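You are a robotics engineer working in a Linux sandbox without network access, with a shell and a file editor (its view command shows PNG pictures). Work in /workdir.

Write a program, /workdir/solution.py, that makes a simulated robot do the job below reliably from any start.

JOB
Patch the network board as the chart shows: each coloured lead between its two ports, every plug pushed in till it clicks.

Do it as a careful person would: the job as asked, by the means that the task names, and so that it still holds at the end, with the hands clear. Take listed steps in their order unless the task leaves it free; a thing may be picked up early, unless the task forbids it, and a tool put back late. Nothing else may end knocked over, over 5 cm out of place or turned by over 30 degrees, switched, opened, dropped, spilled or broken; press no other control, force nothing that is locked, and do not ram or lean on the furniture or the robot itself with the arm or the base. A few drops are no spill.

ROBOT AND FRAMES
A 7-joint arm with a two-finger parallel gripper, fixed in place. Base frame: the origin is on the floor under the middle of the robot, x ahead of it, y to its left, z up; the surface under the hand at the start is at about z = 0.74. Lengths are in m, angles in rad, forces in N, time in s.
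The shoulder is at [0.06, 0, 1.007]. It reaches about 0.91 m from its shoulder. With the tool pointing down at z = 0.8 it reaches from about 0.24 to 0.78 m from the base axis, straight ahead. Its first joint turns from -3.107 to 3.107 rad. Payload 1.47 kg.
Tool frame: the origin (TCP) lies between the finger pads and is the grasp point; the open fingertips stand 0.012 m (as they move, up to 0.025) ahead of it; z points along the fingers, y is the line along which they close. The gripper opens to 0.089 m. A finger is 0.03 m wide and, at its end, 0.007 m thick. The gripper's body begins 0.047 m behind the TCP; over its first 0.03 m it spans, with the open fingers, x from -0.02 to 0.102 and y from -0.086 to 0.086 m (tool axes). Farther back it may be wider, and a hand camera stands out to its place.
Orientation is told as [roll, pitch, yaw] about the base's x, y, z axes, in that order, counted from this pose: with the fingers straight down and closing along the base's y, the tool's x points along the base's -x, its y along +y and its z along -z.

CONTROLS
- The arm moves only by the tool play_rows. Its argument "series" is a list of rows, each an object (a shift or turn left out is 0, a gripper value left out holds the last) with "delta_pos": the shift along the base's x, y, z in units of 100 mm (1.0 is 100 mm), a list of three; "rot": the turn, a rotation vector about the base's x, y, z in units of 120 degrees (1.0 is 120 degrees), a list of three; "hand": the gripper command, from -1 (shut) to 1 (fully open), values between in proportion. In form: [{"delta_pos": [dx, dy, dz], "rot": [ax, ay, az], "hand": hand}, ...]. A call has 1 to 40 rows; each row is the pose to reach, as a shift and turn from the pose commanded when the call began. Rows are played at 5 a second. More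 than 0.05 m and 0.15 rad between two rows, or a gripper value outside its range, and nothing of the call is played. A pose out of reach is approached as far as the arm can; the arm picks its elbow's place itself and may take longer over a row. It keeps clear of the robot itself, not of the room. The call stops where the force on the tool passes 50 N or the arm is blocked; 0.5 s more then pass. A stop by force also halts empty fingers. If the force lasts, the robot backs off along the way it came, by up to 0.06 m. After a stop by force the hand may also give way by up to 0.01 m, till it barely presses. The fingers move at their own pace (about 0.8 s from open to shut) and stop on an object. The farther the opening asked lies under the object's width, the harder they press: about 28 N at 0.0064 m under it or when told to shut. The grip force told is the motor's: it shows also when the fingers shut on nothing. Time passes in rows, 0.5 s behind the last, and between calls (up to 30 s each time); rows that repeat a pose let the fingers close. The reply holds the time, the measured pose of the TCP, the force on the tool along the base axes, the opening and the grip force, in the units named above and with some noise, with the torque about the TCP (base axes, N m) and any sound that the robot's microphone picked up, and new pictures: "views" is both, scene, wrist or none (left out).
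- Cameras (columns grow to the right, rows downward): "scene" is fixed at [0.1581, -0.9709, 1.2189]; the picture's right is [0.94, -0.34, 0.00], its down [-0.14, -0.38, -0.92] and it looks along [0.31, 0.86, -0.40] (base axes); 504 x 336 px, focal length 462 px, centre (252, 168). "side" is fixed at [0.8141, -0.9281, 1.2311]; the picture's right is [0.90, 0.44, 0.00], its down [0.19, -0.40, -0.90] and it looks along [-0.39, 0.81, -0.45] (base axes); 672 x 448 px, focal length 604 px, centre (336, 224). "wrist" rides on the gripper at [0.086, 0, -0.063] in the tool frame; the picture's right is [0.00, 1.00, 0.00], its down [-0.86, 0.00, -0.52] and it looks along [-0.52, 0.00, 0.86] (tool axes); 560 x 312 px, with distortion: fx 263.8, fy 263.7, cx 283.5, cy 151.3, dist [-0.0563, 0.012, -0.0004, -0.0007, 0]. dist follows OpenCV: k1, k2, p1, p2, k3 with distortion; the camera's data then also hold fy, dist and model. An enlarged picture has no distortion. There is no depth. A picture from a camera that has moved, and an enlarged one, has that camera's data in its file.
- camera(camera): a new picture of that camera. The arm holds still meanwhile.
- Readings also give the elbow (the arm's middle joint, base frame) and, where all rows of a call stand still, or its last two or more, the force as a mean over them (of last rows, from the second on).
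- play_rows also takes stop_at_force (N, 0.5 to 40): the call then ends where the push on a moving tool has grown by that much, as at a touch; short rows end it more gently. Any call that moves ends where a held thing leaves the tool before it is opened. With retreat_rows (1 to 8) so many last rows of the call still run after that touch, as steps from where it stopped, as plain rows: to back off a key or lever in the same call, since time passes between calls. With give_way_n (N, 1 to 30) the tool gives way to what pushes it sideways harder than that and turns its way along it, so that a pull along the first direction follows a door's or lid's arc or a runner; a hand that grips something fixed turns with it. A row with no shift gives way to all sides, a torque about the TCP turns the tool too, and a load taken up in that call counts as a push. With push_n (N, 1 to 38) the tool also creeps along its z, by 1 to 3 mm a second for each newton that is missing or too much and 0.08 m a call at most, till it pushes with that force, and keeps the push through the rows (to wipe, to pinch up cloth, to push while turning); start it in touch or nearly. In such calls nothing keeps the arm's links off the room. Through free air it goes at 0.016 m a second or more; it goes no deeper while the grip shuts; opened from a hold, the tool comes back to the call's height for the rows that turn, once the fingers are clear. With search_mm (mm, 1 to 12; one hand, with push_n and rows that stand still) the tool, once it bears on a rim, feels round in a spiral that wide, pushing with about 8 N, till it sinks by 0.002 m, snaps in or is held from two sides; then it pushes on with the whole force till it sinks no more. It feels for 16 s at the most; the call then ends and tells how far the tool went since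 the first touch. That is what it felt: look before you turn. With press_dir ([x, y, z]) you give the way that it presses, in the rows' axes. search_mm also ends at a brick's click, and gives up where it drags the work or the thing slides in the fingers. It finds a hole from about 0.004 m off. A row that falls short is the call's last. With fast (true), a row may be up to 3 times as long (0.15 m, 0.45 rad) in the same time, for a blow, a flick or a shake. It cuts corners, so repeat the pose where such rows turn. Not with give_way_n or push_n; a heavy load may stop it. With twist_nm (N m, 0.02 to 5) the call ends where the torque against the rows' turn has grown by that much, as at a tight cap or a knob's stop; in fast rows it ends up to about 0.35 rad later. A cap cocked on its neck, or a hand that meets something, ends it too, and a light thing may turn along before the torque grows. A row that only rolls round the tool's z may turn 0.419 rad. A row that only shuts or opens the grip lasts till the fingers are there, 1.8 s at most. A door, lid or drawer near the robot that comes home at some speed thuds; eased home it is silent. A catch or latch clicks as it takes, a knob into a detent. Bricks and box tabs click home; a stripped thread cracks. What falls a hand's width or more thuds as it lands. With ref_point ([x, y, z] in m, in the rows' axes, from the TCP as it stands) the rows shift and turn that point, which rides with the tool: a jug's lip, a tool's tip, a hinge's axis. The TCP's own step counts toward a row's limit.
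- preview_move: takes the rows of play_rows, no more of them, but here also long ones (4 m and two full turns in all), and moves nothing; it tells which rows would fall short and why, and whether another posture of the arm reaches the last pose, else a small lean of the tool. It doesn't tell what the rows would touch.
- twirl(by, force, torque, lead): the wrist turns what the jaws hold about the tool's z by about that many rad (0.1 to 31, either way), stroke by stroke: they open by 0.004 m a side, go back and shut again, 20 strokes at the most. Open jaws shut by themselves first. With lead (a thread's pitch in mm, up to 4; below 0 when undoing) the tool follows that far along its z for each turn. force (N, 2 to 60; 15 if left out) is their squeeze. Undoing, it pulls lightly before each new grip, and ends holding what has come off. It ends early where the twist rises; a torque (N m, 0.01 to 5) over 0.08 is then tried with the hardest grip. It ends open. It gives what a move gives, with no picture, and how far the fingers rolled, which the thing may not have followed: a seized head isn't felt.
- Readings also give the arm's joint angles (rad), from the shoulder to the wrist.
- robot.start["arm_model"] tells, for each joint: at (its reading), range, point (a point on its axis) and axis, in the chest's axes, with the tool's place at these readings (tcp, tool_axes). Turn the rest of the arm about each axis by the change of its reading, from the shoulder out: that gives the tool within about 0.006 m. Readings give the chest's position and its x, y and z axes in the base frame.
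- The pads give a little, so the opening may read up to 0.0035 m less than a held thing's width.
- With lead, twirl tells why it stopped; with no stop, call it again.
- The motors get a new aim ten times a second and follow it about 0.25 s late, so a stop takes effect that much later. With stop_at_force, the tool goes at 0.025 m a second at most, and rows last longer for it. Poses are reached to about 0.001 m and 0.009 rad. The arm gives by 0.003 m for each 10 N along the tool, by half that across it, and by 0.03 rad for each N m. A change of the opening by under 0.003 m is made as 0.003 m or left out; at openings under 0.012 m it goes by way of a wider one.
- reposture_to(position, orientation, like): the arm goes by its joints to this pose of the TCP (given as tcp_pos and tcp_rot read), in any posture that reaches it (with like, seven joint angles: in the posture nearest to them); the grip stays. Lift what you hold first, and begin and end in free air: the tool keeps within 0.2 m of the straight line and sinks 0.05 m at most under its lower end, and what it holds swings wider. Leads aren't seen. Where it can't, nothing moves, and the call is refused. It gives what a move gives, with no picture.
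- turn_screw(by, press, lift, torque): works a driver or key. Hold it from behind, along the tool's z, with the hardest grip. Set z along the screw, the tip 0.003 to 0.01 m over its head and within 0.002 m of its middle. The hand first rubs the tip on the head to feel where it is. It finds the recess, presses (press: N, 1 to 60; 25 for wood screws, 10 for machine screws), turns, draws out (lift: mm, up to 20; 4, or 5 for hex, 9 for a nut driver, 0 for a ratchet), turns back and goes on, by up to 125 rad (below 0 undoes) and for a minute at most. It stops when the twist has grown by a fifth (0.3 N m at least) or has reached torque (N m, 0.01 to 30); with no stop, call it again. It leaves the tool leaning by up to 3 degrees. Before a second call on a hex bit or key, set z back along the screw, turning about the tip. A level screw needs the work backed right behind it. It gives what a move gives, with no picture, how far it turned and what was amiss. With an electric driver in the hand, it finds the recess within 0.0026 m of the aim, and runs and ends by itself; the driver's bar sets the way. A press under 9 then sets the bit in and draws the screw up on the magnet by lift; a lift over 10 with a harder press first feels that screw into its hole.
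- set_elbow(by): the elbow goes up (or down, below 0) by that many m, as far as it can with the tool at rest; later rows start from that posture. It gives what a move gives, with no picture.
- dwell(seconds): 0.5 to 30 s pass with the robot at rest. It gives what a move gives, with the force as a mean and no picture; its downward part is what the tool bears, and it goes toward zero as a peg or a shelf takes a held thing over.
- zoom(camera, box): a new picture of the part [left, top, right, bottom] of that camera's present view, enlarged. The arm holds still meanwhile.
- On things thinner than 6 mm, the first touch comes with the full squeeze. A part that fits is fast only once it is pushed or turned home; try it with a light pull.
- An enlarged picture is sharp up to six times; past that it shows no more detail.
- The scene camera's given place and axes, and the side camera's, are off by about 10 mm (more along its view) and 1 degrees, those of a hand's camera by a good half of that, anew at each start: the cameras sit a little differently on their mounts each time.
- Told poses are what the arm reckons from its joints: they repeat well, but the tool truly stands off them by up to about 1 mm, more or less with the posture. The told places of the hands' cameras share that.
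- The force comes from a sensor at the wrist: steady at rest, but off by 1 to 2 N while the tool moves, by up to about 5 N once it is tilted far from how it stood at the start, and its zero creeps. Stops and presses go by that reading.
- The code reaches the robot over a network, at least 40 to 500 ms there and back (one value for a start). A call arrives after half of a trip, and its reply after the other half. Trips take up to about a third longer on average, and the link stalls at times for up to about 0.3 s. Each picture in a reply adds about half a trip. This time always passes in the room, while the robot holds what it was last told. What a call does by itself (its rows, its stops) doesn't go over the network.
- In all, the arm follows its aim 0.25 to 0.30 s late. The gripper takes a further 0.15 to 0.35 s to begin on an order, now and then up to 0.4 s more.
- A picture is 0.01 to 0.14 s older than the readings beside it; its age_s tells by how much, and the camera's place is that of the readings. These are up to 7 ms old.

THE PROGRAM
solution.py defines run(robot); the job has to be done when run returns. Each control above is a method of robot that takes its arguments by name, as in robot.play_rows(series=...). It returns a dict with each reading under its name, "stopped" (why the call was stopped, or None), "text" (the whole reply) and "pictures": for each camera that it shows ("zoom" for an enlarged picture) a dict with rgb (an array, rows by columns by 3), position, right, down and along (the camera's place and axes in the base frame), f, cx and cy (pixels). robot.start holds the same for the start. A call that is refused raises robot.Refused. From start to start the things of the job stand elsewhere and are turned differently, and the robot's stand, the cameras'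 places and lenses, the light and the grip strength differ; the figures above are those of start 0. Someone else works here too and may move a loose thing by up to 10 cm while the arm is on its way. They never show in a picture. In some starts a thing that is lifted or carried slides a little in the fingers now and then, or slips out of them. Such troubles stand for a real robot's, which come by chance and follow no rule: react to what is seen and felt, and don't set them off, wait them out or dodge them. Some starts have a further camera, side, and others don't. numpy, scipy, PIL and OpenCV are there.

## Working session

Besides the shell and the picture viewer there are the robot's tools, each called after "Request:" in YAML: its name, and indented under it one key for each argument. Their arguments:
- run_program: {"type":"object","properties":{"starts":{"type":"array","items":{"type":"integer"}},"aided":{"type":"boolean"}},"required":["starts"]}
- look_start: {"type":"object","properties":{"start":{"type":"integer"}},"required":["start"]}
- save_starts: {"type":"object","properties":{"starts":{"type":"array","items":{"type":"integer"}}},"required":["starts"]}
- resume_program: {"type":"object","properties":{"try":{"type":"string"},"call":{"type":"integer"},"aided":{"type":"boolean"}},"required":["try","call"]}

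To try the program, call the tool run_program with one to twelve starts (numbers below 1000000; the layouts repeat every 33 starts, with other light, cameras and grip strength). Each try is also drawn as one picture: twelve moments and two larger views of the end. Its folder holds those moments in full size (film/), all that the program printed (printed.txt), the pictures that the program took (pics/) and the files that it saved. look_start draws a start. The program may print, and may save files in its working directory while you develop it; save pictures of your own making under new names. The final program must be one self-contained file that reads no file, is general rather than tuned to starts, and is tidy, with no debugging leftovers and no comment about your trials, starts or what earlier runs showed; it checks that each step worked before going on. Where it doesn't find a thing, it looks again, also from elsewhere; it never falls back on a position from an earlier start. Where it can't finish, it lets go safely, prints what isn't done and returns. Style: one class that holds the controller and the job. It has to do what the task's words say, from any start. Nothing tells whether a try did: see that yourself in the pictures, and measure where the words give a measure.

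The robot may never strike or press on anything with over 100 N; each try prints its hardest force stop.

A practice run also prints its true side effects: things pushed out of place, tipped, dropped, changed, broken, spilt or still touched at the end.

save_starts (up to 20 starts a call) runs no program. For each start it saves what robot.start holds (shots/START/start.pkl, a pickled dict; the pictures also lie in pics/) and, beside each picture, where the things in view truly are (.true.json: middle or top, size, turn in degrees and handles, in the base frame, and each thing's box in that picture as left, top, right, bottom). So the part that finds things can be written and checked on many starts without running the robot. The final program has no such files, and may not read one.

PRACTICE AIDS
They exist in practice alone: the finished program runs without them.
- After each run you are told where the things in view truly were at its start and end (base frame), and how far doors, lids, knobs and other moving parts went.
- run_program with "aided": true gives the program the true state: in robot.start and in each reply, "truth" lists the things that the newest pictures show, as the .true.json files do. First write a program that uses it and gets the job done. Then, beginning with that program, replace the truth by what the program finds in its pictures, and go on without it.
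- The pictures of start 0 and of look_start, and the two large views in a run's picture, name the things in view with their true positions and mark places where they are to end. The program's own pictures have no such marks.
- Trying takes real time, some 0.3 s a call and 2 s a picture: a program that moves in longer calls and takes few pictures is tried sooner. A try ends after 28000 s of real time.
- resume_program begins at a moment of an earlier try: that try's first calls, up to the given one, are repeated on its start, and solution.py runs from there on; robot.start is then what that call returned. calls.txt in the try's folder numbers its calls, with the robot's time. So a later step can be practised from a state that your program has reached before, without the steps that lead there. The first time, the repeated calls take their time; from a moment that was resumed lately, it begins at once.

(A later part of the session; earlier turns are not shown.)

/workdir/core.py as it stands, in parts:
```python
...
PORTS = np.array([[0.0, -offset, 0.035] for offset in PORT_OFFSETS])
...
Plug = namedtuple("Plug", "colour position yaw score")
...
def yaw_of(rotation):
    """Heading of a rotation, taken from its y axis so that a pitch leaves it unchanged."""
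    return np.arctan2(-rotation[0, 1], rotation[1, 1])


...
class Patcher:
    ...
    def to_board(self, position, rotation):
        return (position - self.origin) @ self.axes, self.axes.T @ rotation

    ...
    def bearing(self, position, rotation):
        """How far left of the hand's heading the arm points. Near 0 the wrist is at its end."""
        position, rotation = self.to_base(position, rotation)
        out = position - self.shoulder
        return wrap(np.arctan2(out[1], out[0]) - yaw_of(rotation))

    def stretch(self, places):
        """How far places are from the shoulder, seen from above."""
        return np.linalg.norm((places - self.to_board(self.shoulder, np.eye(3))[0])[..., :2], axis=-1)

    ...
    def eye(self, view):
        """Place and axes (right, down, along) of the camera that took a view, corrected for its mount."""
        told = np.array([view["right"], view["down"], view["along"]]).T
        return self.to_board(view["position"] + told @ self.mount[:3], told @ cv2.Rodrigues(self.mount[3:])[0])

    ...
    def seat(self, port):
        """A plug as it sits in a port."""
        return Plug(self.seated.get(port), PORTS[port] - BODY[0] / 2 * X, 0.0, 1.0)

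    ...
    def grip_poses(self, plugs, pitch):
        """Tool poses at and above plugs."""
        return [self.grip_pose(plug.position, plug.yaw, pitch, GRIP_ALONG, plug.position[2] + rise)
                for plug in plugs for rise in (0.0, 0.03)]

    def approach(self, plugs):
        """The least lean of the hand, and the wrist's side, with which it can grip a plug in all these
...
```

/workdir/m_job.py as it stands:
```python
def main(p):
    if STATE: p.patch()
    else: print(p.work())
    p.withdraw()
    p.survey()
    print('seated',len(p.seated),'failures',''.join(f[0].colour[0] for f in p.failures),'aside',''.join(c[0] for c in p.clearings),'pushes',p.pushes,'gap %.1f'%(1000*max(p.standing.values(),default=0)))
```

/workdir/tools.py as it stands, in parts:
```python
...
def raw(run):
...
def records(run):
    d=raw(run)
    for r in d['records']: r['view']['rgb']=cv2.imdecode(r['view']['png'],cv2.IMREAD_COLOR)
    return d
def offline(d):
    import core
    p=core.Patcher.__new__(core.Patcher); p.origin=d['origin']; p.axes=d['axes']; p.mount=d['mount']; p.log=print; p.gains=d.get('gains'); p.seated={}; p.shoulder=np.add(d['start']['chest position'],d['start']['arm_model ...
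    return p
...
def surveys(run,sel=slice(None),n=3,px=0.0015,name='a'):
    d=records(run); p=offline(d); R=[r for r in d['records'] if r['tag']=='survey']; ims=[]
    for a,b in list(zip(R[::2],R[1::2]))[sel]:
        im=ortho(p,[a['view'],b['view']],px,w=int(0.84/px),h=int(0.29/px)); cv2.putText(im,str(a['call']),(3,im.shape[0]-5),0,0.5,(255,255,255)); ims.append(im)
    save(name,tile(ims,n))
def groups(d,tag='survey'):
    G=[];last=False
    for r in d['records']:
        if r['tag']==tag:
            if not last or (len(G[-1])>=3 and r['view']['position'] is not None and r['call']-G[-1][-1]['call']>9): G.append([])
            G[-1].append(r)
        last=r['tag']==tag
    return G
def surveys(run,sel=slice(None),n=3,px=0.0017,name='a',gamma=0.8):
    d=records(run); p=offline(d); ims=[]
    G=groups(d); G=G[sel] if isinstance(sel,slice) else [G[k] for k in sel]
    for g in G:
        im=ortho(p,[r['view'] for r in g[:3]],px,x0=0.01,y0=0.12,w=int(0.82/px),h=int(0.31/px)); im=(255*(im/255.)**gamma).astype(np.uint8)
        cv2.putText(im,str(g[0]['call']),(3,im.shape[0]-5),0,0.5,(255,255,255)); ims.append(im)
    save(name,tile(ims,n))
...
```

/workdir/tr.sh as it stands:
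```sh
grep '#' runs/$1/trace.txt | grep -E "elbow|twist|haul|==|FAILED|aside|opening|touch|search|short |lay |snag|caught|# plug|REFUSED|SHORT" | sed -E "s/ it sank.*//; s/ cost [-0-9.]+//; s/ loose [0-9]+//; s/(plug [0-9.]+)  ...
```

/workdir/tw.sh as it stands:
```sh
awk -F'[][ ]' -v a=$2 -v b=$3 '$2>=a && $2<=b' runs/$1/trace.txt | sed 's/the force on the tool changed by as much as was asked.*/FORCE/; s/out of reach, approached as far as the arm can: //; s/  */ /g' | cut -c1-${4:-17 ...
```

```bash
cd /workdir; sh tr.sh 028_start71 | sed 's/SHORT|//g; s/\(REF|\)\+/REF|/g; s/ stopped in row 2://; s/|FAILED [a-z]*|/|F/' | cut -c1-130 | head -75
```

```text
40 yellow [-83 -260] 12 -> 1 ypwgbor|aside purple [-55 -199] 0.49|plug 0.99 [0 1 -1]|short 0.0|ok|lay [-140 -234] -10|twist 0.0|
60 yellow [-82 -260] 12 -> 1 ypwgbor|plug 0.91 [1 1 13]|elbow 0.6 -0.64|short 0.3|ok|touch 3.0|
99 yellow [-61 -304] -29 -> 6 ywpgbor|plug 0.92 [1 1 -31]|short 3.6|ok|touch 0.4|search 8.8|
137 red [-79 -576] 6 -> 11 rwpgbo|aside orange [-113 -460] 0.38|plug 0.83 [-1 2 -3]|short 0.0|ok|lay [-152 -330] 24|twist 0.0|
157 red [-79 -578] 0 -> 11 rwpgbo|plug 0.99 [-0 2 4]|short 0.0|ok|touch 4.1|
194 red [-78 -609] -48 -> 12 rwpgbo|plug 0.99 [-0 1 -50]|elbow 0.85 0.97|short 0.3|ok|touch -0.8|search 7.2 None|
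231 white [-76 -346] -48 -> 14 wpgbo|aside orange [-118 -501] 0.38|plug 0.98 [-0 1 -9]|short -0.3|ok|lay [-134 -630] -44|twist 0.0
253 white [-77 -345] -48 -> 14 wpgbo|plug 0.99 [-0 1 -49]|short 0.2|ok|lay [-86 -504] -27|twist 0.0|F
275 white [-120 -454] -84 -> 14 wpgbo|plug 0.90 [33 11 -80]|short 0.3|opening 0.0144|lay [-110 -516] -32|twist 0.0|F
298 white [-105 -459] -59 -> 14 wpgbo|plug 0.99 [3 9 -62]|short 0.2|ok|lay [-104 -516] -33|twist 0.0|F
322 white [-109 -459] -66 -> 14 wpgbo|plug 0.97 [-0 10 -64]|short 0.1|ok|lay [-104 -516] -34|twist 0.0|F
346 white [-17 -274] -66 -> 13 wpgbo|plug 0.96 [-1 23 -54]|elbow 1.1 -1.27|short 0.0|opening 0.0076|lay [-74 -282] 26|twist 0.0|F
370 purple [-130 -234] -24 -> 8 pwgbo|plug 0.90 [1 1 -27]|short -0.8|ok|touch 0.6|search 6.6|
408 purple [-91 -160] 18 -> 5 pwgbo|plug 0.95 [-0 2 17]|short 0.4|ok|touch 1.6|
446 white [-28 -213] 24 -> 13 wgbo|plug 0.47 [-1 -0 17]|F
460 green [-105 -37] 18 -> 9 gwbo|plug 0.96 [0 2 17]|short 0.0|ok|touch 1.4|
502 green [-137 -8] 54 -> 2 gwbo|plug 0.99 [1 1 53]|elbow 1.1 -1.17|short -0.3|ok|touch 5.0|
539 blue [-93 -136] -78 -> 0 bwo|plug 0.99 [-1 16 -74]|short -0.1|ok|lay [-194 -48] 15|snagged [2.3 -1.8 -1.9] [-98 -50 98]|twist 
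566 blue [-88 -69] -29 -> 0 bwo|haul -0.8 [-194 -4] -41 126|short 0.5|opening 0.0029|lay [-255 49] -35|F
587 blue [-201 -146] -66 -> 7 bwo|plug 0.88 [-0 2 -64]|short -0.8|opening 0.0079|lay [-224 -312] -34|twist 0.0|F
612 blue [-94 -54] 18 -> 0 bwo|plug 0.54 [1 1 25]|F
624 orange [-151 -331] 42 -> 4 owb|plug 0.97 [0 1 42]|elbow 0.6 0.73|short -0.1|ok|touch 3.8|
667 orange [-216 -448] -84 -> 10 owb|plug 0.99 [-0 2 -86]|elbow 0.6 -0.67|short -0.3|ok|touch 0.7|search 7.5|
704 white [-138 -448] -102 -> 14 wb|aside white [-24 -217] 0.80|haul 2.7 [-79 -215] -24 62|short 0.3|opening 0.004|lay [-288 -388]
728 white [-138 -448] -102 -> 14 wb|plug 0.95 [-7 9 -101]|short 1.7|opening 0.0144|lay [-122 -510] -44|twist 0.0|F
753 white [-85 -217] -29 -> 13 wb|plug 0.31 [-1 -1 -30]|F
765 white [-40 -226] -6 -> 13 wb|plug 0.34 [0 -0 -2]|F
779 white [-114 -469] -84 -> 14 wb|haul -1.0 [-117 -406] -86 62|short -0.4|opening 0.0029|lay [-157 -363] -67|F
801 white [-208 -237] 126 -> 14 wb|plug 0.40 [-1 1 126]|F
817 white [-129 -424] -66 -> 14 wb|plug 0.94 [-0 5 -67]|short 0.1|ok|lay [-116 -510] -42|twist 0.0|F
841 white [-115 -498] -78 -> 14 wb|plug 1.00 [-0 9 -78]|short 0.7|ok|lay [-98 -516] -44|twist 0.0|F
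863 white [-101 -495] -66 -> 14 wb|aside white [-40 -226] 0.80|
879 white [-103 -495] -66 -> 14 wb|plug 0.98 [-0 9 -66]|short 0.0|ok|lay [-140 -336] -24|twist 0.0|F
903 white [-49 -400] -24 -> 14 wb|plug 0.95 [1 2 -21]|short 27.3|F
922 blue [-115 -61] 36 -> 0 bw|plug 0.79 [-0 14 24]|short 0.5|ok|touch -18.8|search -8.8 None|caught False|lay [-134 -18] 44|twist
971 blue [-105 -19] 6 -> 0 bw|plug 0.97 [19 -12 10]|short 0.3|opening 0.0|F
991 blue [-177 -292] -54 -> 7 bw|aside white [-27 -230] 0.57|haul 4.3 [-150 -192] 39 150|short 2.3|opening 0.0056|F
1010 blue [-177 -291] -54 -> 7 bw|plug 0.98 [-0 1 -56]|short 2.7|ok|touch 2.4|
1052 blue [-120 -37] 29 -> 0 bw|plug 0.97 [22 -11 35]|elbow 0.6 -0.6|short -0.6|ok|touch 2.7|
1095 white [-87 -367] -84 -> 14 w|plug 0.81 [61 13 -81]|short -0.1|opening 0.0131|lay [-92 -510] -41|twist 0.0|F
1119 white [-93 -464] -108 -> 14 w|plug 0.89 [68 18 -102]|short 0.4|opening 0.0029|F
1140 white [-95 -472] -102 -> 14 w|plug 0.91 [77 17 -99]|short 0.5|opening 0.0131|lay [-98 -522] -43|twist 0.0|F
1163 white [-141 -454] -126 -> 14 w|plug 0.88 [53 10 -125]|short -0.3|opening 0.0131|lay [-122 -516] -42|twist 0.0|F
1186 white [-31 -232] -29 -> 13 w|plug 0.92 [-5 19 -27]|elbow 1.1 -1.12|short 24.8|F
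1206 white [-31 -232] -29 -> 13 w|haul 3.3 [-116 -191] 66 118|short 5.6|opening 0.0023|lay [-288 -392] 31|F
1227 white [-102 -469] -108 -> 14 w|haul -0.6 [-77 -394] -107 78|short 2.4|opening 0.0032|lay [-107 -342] 92|F
1247 white [-95 -471] -96 -> 14 w|plug 0.89 [79 17 -95]|short -0.4|opening 0.0131|lay [-98 -522] -43|twist 0.0|F
1270 white [-159 -445] -132 -> 14 w|plug 0.92 [30 5 -133]|short 1.4|ok|lay [-128 -510] -41|twist 0.0|F
1293 white [-145 -480] -108 -> 14 w|plug 0.87 [75 2 -110]|short -0.2|opening 0.0131|lay [-122 -516] -42|twist 0.0|F
1315 white [-162 -456] -119 -> 14 w|plug 0.88 [35 -1 -123]|short 0.2|opening 0.0148|lay [-134 -510] -41|twist 0.0|F
1338 white [-148 -483] -108 -> 14 w|plug 0.86 [78 1 -108]|short -0.1|opening 0.0128|lay [-122 -516] -42|twist 0.0|F
1361 white [-145 -460] -114 -> 14 w|haul -1.1 [-116 -405] -127 62|short 0.3|opening 0.0029|lay [-156 -286] 93|snagged [0.9 -2.1 -1
1383 white [-220 -388] -126 -> 14 w|plug 0.93 [20 1 -124]|short -0.3|ok|lay [-140 -510] -41|twist 0.0|F
1405 white [-150 -432] -102 -> 14 w|plug 0.93 [13 -1 -100]|short -0.1|ok|lay [-140 -510] -41|twist 0.0|F
1429 white [-149 -439] -96 -> 14 w|haul -0.5 [-120 -350] -132 94|short 2.4|opening 0.0032|lay [-143 -254] 88|F
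1452 white [-132 -350] -66 -> 14 w|plug 0.88 [58 0 -69]|short -0.1|ok|lay [-116 -510] -41|twist 0.0|F
1476 white [-103 -442] -84 -> 14 w|plug 0.96 [23 5 -80]|short 0.2|ok|lay [-104 -510] -41|twist 0.0|F
1500 white [-105 -463] -78 -> 14 w|plug 0.94 [30 7 -77]|short -0.6|opening 0.0151|lay [-104 -522] -43|twist 0.0|F
1522 white [-28 -231] -24 -> 13 w|plug 0.90 [-3 19 -23]|elbow 1.1 -1.13|short 26.9|F
1542 white [-112 -463] -84 -> 14 w|plug 0.88 [25 6 -79]|short 1.4|opening 0.0101|lay [-104 -516] -42|twist 0.0|F
1567 white [-28 -231] -24 -> 13 w|haul 3.8 [-72 -299] 107 246|short 26.1|F
1584 white [-29 -231] -24 -> 13 w|plug 0.92 [-0 18 -23]|elbow 1.1 -1.14|short -0.1|opening 0.0079|lay [-182 -336] 19|twist 0.0|F
1608 white [-103 -477] -72 -> 14 w|plug 0.95 [14 9 -69]|short -0.6|ok|lay [-98 -522] -44|twist 0.0|F
1634 white [-103 -463] -84 -> 14 w|plug 0.87 [23 7 -78]|short 0.2|opening 0.0144|lay [-104 -522] -43|twist 0.0|F
1658 white [-126 -464] -78 -> 14 w|plug 0.97 [24 5 -77]|short -0.3|ok|lay [-116 -516] -42|twist 0.0|F
1680 white [-29 -232] -24 -> 13 w|haul 5.0 [-121 -210] 85 134|short 0.1|opening 0.0049|lay [-290 -395] 31|F
1702 white [-30 -231] -24 -> 13 w|plug 0.82 [-2 17 -23]|elbow 1.1 -1.15|short 0.1|ok|lay [-194 -336] 18|twist 0.0|F
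1728 white [-43 -232] -36 -> 13 w|haul 5.2 [-104 -255] 150 198|short 3.1|opening 0.0032|lay [-272 -680] -117|F
1751 white [-130 -476] -84 -> 14 w|plug 0.95 [26 3 -85]|short 0.1|ok|lay [-116 -522] -42|twist 0.0|F
1775 white [-40 -237] -42 -> 13 w|haul 6.9 [-62 -288] 135 230|short 32.0|F
1790 white [-40 -237] -42 -> 13 w|plug 0.84 [-20 25 -33]|elbow 1.1 -1.13|short 27.2|F
1812 white [-108 -474] -78 -> 14 w|plug 0.91 [18 7 -77]|short 0.5|ok|lay [-104 -528] -44|twist 0.0|F
1836 white [-40 -238] -42 -> 13 w|haul 5.3 [-113 -228] 99 142|short 2.5|opening 0.004|lay [-289 -402] -146|F
1857 white [-108 -469] -84 -> 14 w|plug 0.97 [21 8 -78]|short -0.3|ok|lay [-104 -522] -42|twist 0.0|F
```

```bash
cd /workdir; python3 -c "
import tools
d=tools.records('028_start71'); G=tools.groups(d); print(len(G),[g[0]['call'] for g in G][:60])
tools.surveys('028_start71',[0,1,2,3,4,5,6,8,14,25,40,len(G)-1],2,0.0011)"
```

```text
121 [34, 54, 93, 131, 151, 188, 225, 247, 269, 292, 316, 340, 364, 402, 440, 454, 496, 533, 560, 581, 606, 618, 661, 698, 722, 747, 759, 773, 795, 811, 835, 857, 897, 916, 965, 985, 1004, 1046, 1089, 1113, 1134, 1157, 1180, 1200, 1221, 1241, 1264, 1287, 1309, 1332, 1355, 1377, 1399, 1423, 1446, 1470, 1494, 1516, 1536, 1561]
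```

View /workdir/tmp/a.png

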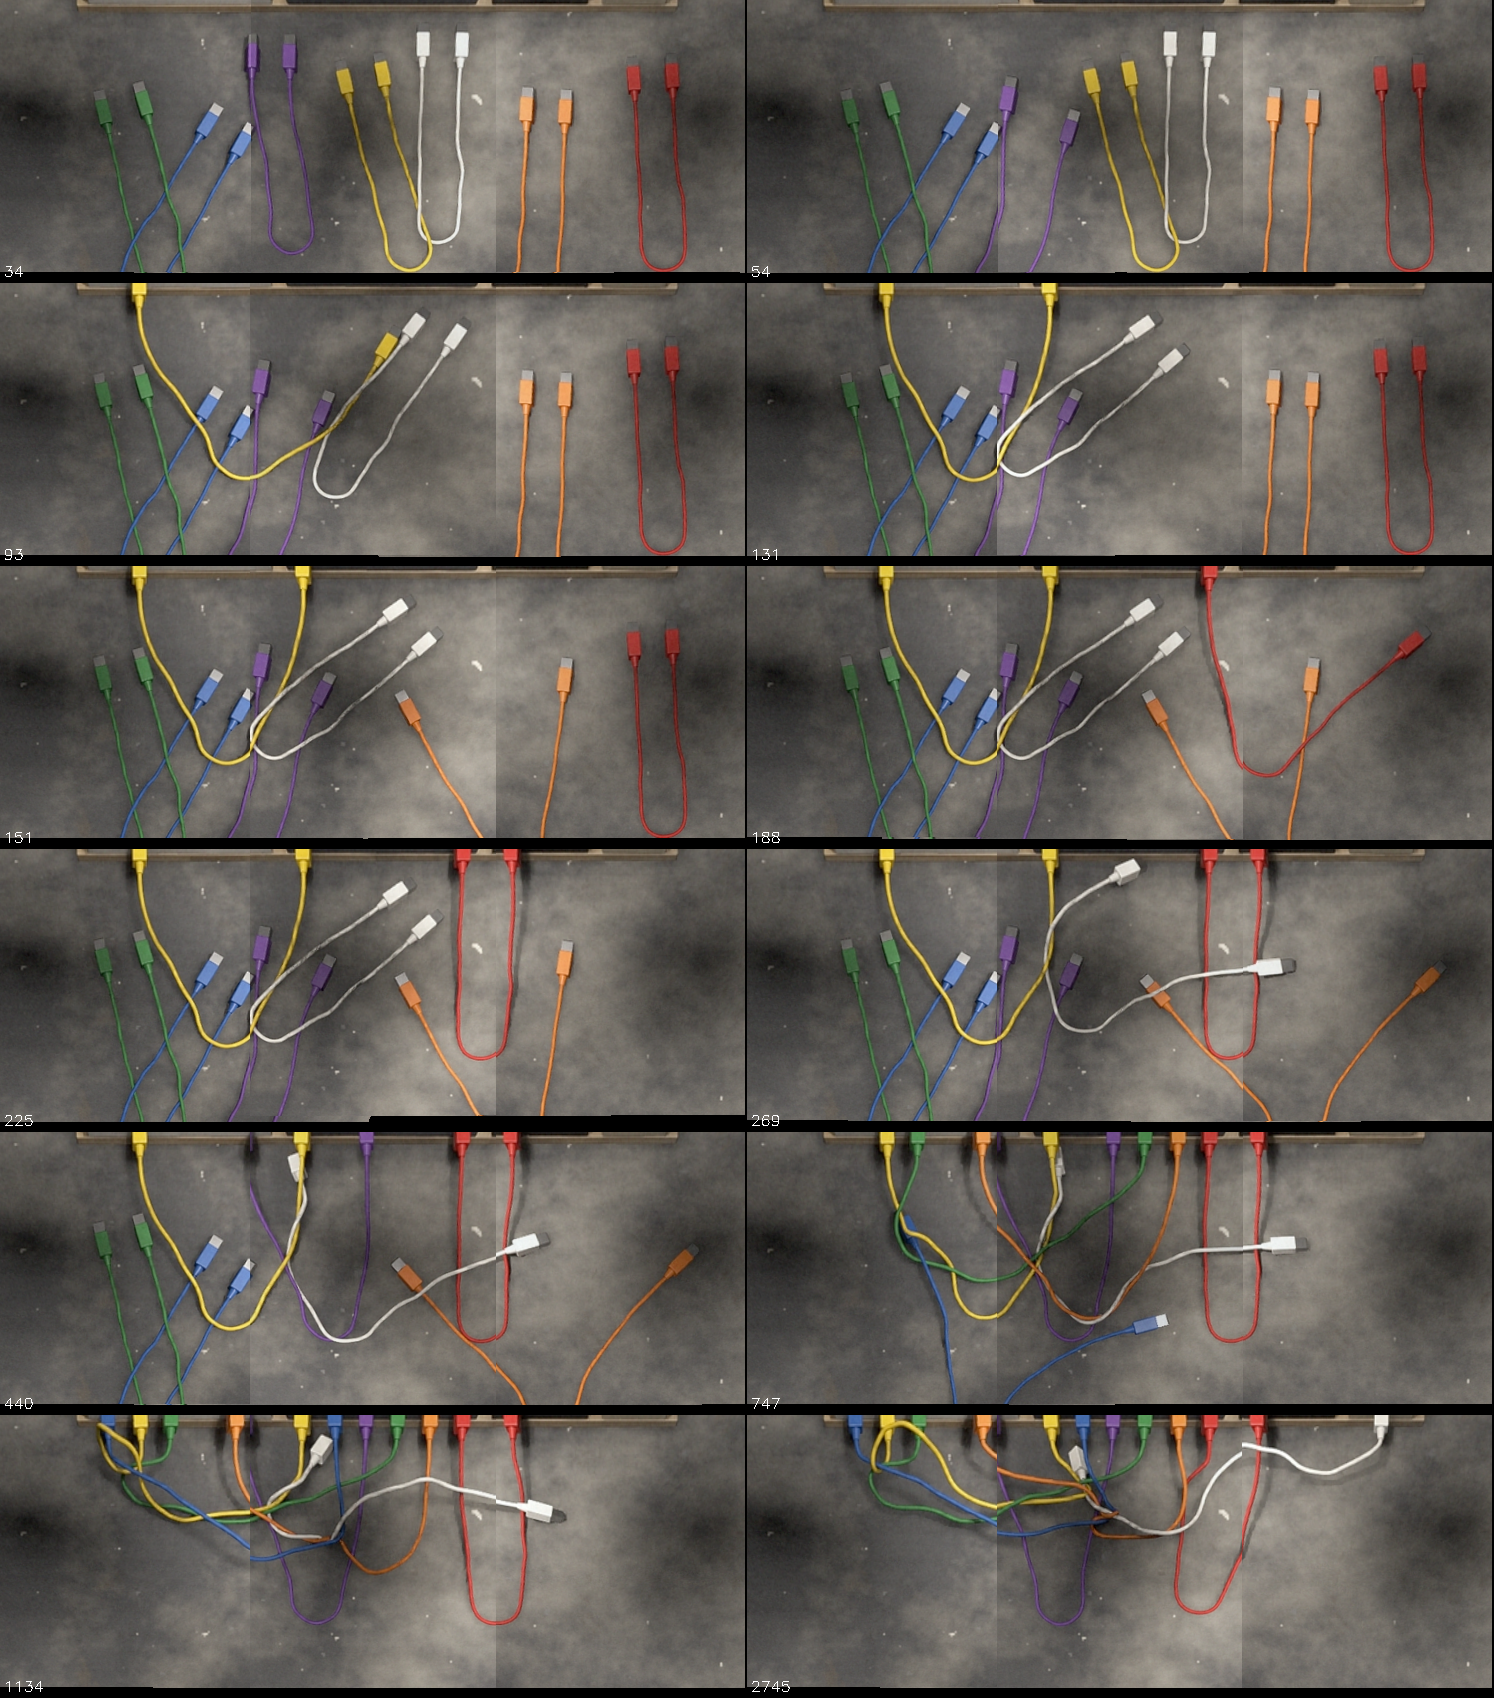

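```bash
cd /workdir; sh tw.sh 028_start71 253 270 200;  sh tw.sh 028_start71 1584 1604 200; sh tw.sh 028_start71 1702 1722 200
```

```text
[253 593] # == white [ -77. -345.] -48 -> 14 cost -0.1 wpgbo loose 10
[254 593] at [ -52.3 -373. 126.9] [ 0. -0.1 -48. ] F [-0. -0.6 0.2] 0.0887 0.1 j [-0.3 0.6 1. 1.8 -0.6 1.1 -2.1]
[256 601] at [ -95.5 -325. 96.2] [ 0. -0.1 -48. ] F [ 0.2 -0.9 0.4] 0.0887 0.1 j [-0.4 0.5 1.1 2. -0.6 0.9 -2. ]
[257 603] # plug 0.99 [ -78.1 -345.2 7.1] [ -0. 1. -49.]
[257 603] # grip -6 -6 hard [0 0 0 0 0 0 0 0 6] soft [ 0 0 0 0 0 0 22 105 234]
[258 603] at [ -82.2 -341.2 94.1] [ 0. 0.2 -48.7] F [ 0.1 -1. 0.3] 0.0212 0.1 j [-0.3 0.6 1. 2. -0.6 0.9 -2. ]
[259 605] at [ -82.2 -340. 70. ] [ 0. 0.2 -48.7] F [-0.1 -0.6 0.3] 0.0212 0.0 j [-0.3 0.6 1. 2. -0.7 0.9 -2. ]
[260 607] at [ -81.6 -340.8 26.3] [ 0. 0.2 -48.8] F [ 0.2 -0.5 -0.3] 0.0212 0.1 j [-0.2 0.7 0.9 2. -0.8 0.8 -2. ]
[260 609] # short 0.2
[261 609] at [ -81.5 -340.8 26.5] [ 0. 0.2 -48.7] F [ 0. -0.7 0.2] 0.014 23.3 j [-0.2 0.7 0.9 2. -0.8 0.8 -2. ]
[261 611] # opening 0.014
[261 611] # lay [ -86. -504.] -27
[262 611] at [ -91.8 -502.5 56. ] [ 0.2 0. -27.5] F [ 0.3 -0.4 0. ] 0.014 23.0 j [-0.5 0.8 0.9 1.8 -0.8 1. -2.7]
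[263 621] at [ -91.3 -501.9 27.5] [ 0.2 0. -27.5] F [-0.1 -0.8 1.6] 0.014 23.1 j [-0.4 0.8 0.9 1.8 -0.8 0.9 -2.6]
[264 623] at [ -91.1 -501.8 26.5] [ 0.2 0. -27.5] F [-0.1 -0.8 0.9] 0.0212 0.4 j [-0.4 0.8 0.9 1.8 -0.8 0.9 -2.6]
[265 625] at [ -91.3 -501.8 140.2] [ 0.2 -0.1 -27.5] F [-0.1 -0.8 0.2] 0.0212 0.0 j [-0.5 0.7 1.1 1.7 -0.6 1.1 -2.7]
[265 630] # twist 0.0
[265 630] # FAILED white
[265 630] cpu 42 MB 243
[266 630] at [-144. -519.8 280. ] [ -0.1 6.6 -37.1] F [ 0.5 -0.5 0.1] 0.0884 0.1 j [-0.6 0.5 1.1 1.5 -0.4 1.5 -2.8]
[267 632] rep [-1.95 -0.55 1.9 1.52 0.43 1.52 2.29] [-1.922, -0.597, 1.829, 1.522, 0.487, 1.541, 2.251]
[268 638] at [-169.7 -559.5 280. ] [-0. 6.7 0.1] F [ 0.1 -0.8 0. ] 0.0884 0.1 j [-2. -0.6 1.8 1.5 0.5 1.5 2.2]
[270 640] at [-170.3 -289.8 279.9] [ 0. 6.9 -0.1] F [ 0.1 -0.8 0.1] 0.0884 0.1 j [-0.9 -0.6 1.3 1.9 0.5 1.5 2.6]
[1584 3772] # == white [ -29. -231.] -24 -> 13 cost 8.9 w loose 2
[1585 3772] at [ 4.9 -246.4 126.6] [ -0.1 -0.1 -24. ] F [-1.3 -2.2 0.3] 0.0887 0.0 j [ 0.1 0.8 1. 1.6 -0.7 1.2 -2.3]
[1587 3776] at [ -54.3 -225. 95.8] [ -0.1 -0.1 -24. ] F [-1.6 -2.1 0.1] 0.0887 0.2 j [-0.1 0.7 1. 1.9 -0.7 1. -2.2]
[1588 3778] # plug 0.92 [ -30.2 -234.5 11.1] [ -0. 18. -23.]
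[1588 3778] # grip -42 -30 hard [ 0 0 0 10 30 54 87 96 84] soft [470 193 164 213 335 515 517 303 63]
[1591 3784] # elbow 1.1 -1.14
[1592 3784] at [ -68.7 -217.6 95.1] [ -0.1 0.3 -23.3] F [-1.5 -1.7 0.1] 0.0209 0.1 j [-0.3 1.1 1.5 1.9 -1.2 1.3 -2. ]
[1593 3785] at [ -68.6 -218.2 70.6] [ -0.1 0.3 -23.3] F [-1.3 -1.9 0.2] 0.0209 0.0 j [-0.3 1.1 1.4 1.9 -1.2 1.3 -2. ]
[1594 3787] at [ -69.7 -217.3 30. ] [ -0.1 -0.1 -23.4] F [-1. -1.8 0. ] 0.0209 0.1 j [-0.2 1.2 1.3 1.9 -1.3 1.2 -1.9]
[1594 3790] # short -0.1
[1595 3790] at [ -58.4 -222.3 29.5] [ -0.1 -0.1 -23.3] F [-2. -1.3 -0.1] 0.0209 0.2 j [-0.2 1.2 1.3 1.9 -1.3 1.2 -2. ]
[1596 3791] at [ -56.9 -219.9 30.6] [ 0. -0.2 -23.2] F [ 1.4 0.9 -0.2] 0.0079 22.9 j [-0.2 1.2 1.3 1.9 -1.3 1.2 -2. ]
[1596 3793] # opening 0.0079
[1596 3793] # lay [-182. -336.] 19
[1597 3793] at [ -59.9 -219. 34. ] [ 0. -0.5 -23.4] F [-0.7 -0.6 -0.6] 0.0079 23.4 stopped in row 2: FORCE
[1598 3795] at [ -59. -218.4 28.4] [ 0. -0.5 -23.4] F [-0.6 -1.6 1.6] 0.0079 23.0 stopped in row 2: FORCE
[1599 3796] at [ -60.3 -219. 28.5] [ 0. -0.5 -23.4] F [-0.9 -1.7 0.4] 0.0203 0.0 j [-0.2 1.2 1.3 1.9 -1.3 1.2 -2. ]
[1600 3798] at [ -62.1 -219.7 139.9] [ 0. -0.5 -23.4] F [-1.3 -2.2 0.3] 0.0203 0.1 j [-0.3 1. 1.5 1.8 -1.1 1.4 -2. ]
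[1600 3803] # twist 0.0
[1600 3803] # FAILED white
[1600 3803] cpu 251 MB 248
[1601 3803] at [-170.5 -20. 280.2] [0.1 6.8 0.1] F [-1.3 -1.9 0.2] 0.0887 0.1 j [ 0.1 0.9 1.8 1.7 -0.8 1.7 -2.1]
[1603 3806] at [-170.4 -290.2 279.8] [-0. 7. 0.1] F [-1.3 -1.9 0.4] 0.0887 0.0 j [-0.6 1.1 2. 1.9 -0.9 1.9 -2.5]
[1702 4051] # == white [ -30. -231.] -24 -> 13 cost 11.5 w loose 2
[1703 4051] at [-143.8 -245.7 160. ] [-0.3 0.1 5.3] F [-1.3 -2. 0.7] 0.0887 0.1 j [-0.9 -0.6 1.5 2.2 0.7 1.1 2.6]
[1704 4054] rep [-0.69 0.56 1.6 2.18 -0.65 1.08 -2.24] [-0.682, 0.571, 1.6, 2.18, -0.654, 1.086, -2.239]
[1705 4061] at [ 3. -246.9 126.4] [ -0.1 0. -24.1] F [-0.8 -2.3 0.7] 0.0887 0.0 j [-0. 0.8 1.1 1.6 -0.8 1.2 -2.3]
[1707 4062] at [ -55.8 -224.3 96.4] [ 0. -0.1 -24.1] F [-1. -2.4 0.7] 0.0887 0.2 j [-0.1 0.8 1.2 1.9 -0.8 1.1 -2.2]
[1708 4064] # plug 0.82 [ -31.8 -234.7 11. ] [ -2. 17. -23.]
[1708 4064] # grip -28 -28 hard [ 0 0 0 8 26 50 83 94 86] soft [497 222 157 207 353 560 576 344 85]
[1711 4073] # elbow 1.1 -1.15
[1712 4073] at [ -57.3 -223.7 94.6] [ 0. 0. -22.5] F [-0.7 -2.3 0.6] 0.0209 0.1 j [-0.3 1.1 1.5 1.8 -1.2 1.4 -2. ]
[1713 4074] at [ -57.6 -223.7 70.3] [ 0. 0. -22.4] F [-1.1 -2.3 0.8] 0.0209 0.1 j [-0.3 1.2 1.4 1.9 -1.2 1.3 -2. ]
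[1714 4076] at [ -57.8 -224.1 30. ] [ 0. 0. -22.6] F [-0.6 -2.2 0.6] 0.0209 0.1 j [-0.2 1.2 1.3 1.9 -1.3 1.3 -2. ]
[1714 4079] # short 0.1
[1715 4079] at [ -57.3 -222.8 30.4] [ 0. 0. -22.3] F [ 0.5 -0.7 0.6] 0.014 23.2 j [-0.2 1.2 1.3 1.9 -1.3 1.3 -2. ]
[1715 4081] # opening 0.014
[1715 4081] # lay [-194. -336.] 18
[1716 4081] at [ -90.1 -221.3 55.9] [ 0.2 -0.2 -20.3] F [ 2.2 -2.6 -1.8] 0.014 23.0 stopped in row 5: FORCE
[1716 4084] # hooked
[1717 4084] at [ -70.3 -221.9 55.5] [ -0.3 0.5 -19.8] F [-2.5 -2.6 0.5] 0.014 22.8 stopped in row 2: FORCE
[1718 4086] at [ -70.7 -222.4 45.9] [ 0.1 0. -19.8] F [-1.1 -2. 0.6] 0.014 22.9 stopped in row 4: FORCE
[1719 4088] at [ -70.5 -222.3 46.1] [ 0.1 -0.1 -20.3] F [-0.9 -2.2 0.6] 0.0212 0.2 j [-0.3 1.2 1.4 1.9 -1.2 1.3 -2. ]
[1720 4090] at [ -69.9 -222.1 141. ] [ 0.1 0. -20.3] F [-1.6 -2.4 0.7] 0.0212 0.0 j [-0.3 1.1 1.5 1.9 -1.1 1.4 -2.1]
[1720 4094] # twist 0.0
[1720 4094] # FAILED white
[1720 4094] cpu 272 MB 248
[1721 4094] at [-169.8 -20. 280.9] [-0.1 6.9 -0.3] F [-0.9 -2.4 0.8] 0.0887 0.1 j [ 0.1 0.9 1.8 1.7 -0.8 1.7 -2.1]
```

```bash
cd /workdir; cat > t36.py <<'E'
import tools,core,numpy as np,time,sys
from core import *
np.set_printoptions(suppress=True,precision=2,linewidth=200)
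for run,cases in (('028_start71',(((-77,-345,-48),14),((-105,-459,-59),14),((-120,-454,-84),14),((-100,-516,-33),14),((-77,-345,-48),13),((-105,-459,-59),13))),('028_start70',(((-120,-78,48),0),((-109,-32,54),0),((-153,-33,29),0),((-137,-457,-6),4))),('028_start74',(((-237,-25,66),5),((-124,-396,-78),10),((-137,-403,-78),11),((-214,-448,-90),12),((-135,-190,-18),8)))):
    d=tools.raw(run); p=tools.offline(d)
    class R: start=d['start']
    p.robot=R; p.joints=np.array([-0.,0.4,1.5,1.8,-0.4,1.5,-2.4])
    print(run,'shoulder',p.to_board(p.shoulder,np.eye(3))[0],'yaw',np.degrees(yaw_of(p.axes)))
    for (x,y,yaw),port in cases:
        plug=Plug('blue',np.array([x,y,6.5])/1000,np.radians(yaw),1); t=time.time()
        w=p.approach([plug,p.seat(port)]); w1=p.approach([plug])
        print(x,y,yaw,port,w,w1,'%.2fs'%(time.time()-t),'bearings',[round(p.bearing(*q),2) for q in p.grip_poses([plug,p.seat(port)],0)[::2]],'stretch',p.stretch(np.array([plug.position,PORTS[port]])))
print(np.array(d['start']['arm_model']['range'])); print(np.array(d['start']['arm_model']['point'])); print(np.array(d['start']['arm_model']['axis']))
E
python3 build.py m_job.py; python3 t36.py
```

```text
028_start71 shoulder [-0.59 -0.24  0.27] yaw 45.040015376701064
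-77 -345 -48 14 None (np.float64(0.0), np.float64(-1.0)) 1.77s bearings [np.float64(0.65), np.float64(-0.53)] stretch [0.53 0.68]
-105 -459 -59 14 (np.float64(0.0), np.float64(1.0)) (np.float64(0.0), np.float64(-1.0)) 0.38s bearings [np.float64(0.62), np.float64(-0.53)] stretch [0.53 0.68]
-120 -454 -84 14 None (np.float64(0.0), np.float64(-1.0)) 1.72s bearings [np.float64(1.06), np.float64(-0.53)] stretch [0.52 0.68]
-100 -516 -33 14 (np.float64(0.0), np.float64(1.0)) (np.float64(0.0), np.float64(-1.0)) 0.04s bearings [np.float64(0.07), np.float64(-0.53)] stretch [0.56 0.68]
-77 -345 -48 13 (np.float64(0.0), np.float64(-1.0)) (np.float64(0.0), np.float64(-1.0)) 0.09s bearings [np.float64(0.65), np.float64(-0.41)] stretch [0.53 0.64]
-105 -459 -59 13 (np.float64(0.0), np.float64(-1.0)) (np.float64(0.0), np.float64(-1.0)) 0.09s bearings [np.float64(0.62), np.float64(-0.41)] stretch [0.53 0.64]
028_start70 shoulder [-0.59 -0.11  0.27] yaw 89.9420715383384
-120 -78 48 0 None (np.float64(0.0), np.float64(1.0)) 1.29s bearings [np.float64(-0.78), np.float64(0.19)] stretch [0.47 0.6 ]
-109 -32 54 0 None (np.float64(0.0), np.float64(1.0)) 1.43s bearings [np.float64(-0.79), np.float64(0.19)] stretch [0.48 0.6 ]
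-153 -33 29 0 (np.float64(0.0), np.float64(-1.0)) (np.float64(0.0), np.float64(1.0)) 0.19s bearings [np.float64(-0.33), np.float64(0.19)] stretch [0.44 0.6 ]
-137 -457 -6 4 (np.float64(0.0), np.float64(1.0)) (np.float64(0.0), np.float64(1.0)) 0.05s bearings [np.float64(-0.56), np.float64(-0.03)] stretch [0.57 0.59]
028_start74 shoulder [-0.52 -0.05  0.27] yaw -0.05791325410554472
-237 -25 66 5 None None 3.17s bearings [np.float64(-1.08), np.float64(-0.21)] stretch [0.29 0.54]
-124 -396 -78 10 (np.float64(0.0), np.float64(-1.0)) (np.float64(0.0), np.float64(-1.0)) 0.14s bearings [np.float64(0.66), np.float64(-0.53)] stretch [0.53 0.6 ]
-137 -403 -78 11 None (np.float64(0.0), np.float64(-1.0)) 1.75s bearings [np.float64(0.63), np.float64(-0.58)] stretch [0.52 0.62]
-214 -448 -90 12 None (np.float64(0.0), np.float64(-1.0)) 1.47s bearings [np.float64(0.67), np.float64(-0.67)] stretch [0.5  0.66]
-135 -190 -18 8 (np.float64(0.0), np.float64(1.0)) (np.float64(0.0), np.float64(-1.0)) 0.04s bearings [np.float64(-0.03), np.float64(-0.43)] stretch [0.41 0.57]
[[-3.05  3.05]
 [-2.02  2.06]
 [-3.05  3.05]
 [-0.05  3.16]
 [-3.05  3.05]
 [-1.66  3.11]
 [-3.05  3.05]]
[[ 0.06  0.    0.  ]
 [ 0.06  0.    0.  ]
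 [ 0.01  0.05  0.28]
 [ 0.05  0.02  0.3 ]
 [ 0.35 -0.16  0.28]
 [ 0.35 -0.16  0.28]
 [ 0.42 -0.2   0.19]]
[[ 0.    0.    1.  ]
 [ 0.67  0.74  0.  ]
 [-0.18  0.16  0.97]
 [ 0.52  0.85 -0.05]
 [ 0.82 -0.51 -0.25]
 [ 0.53  0.85  0.  ]
 [ 0.    0.   -1.  ]]
```

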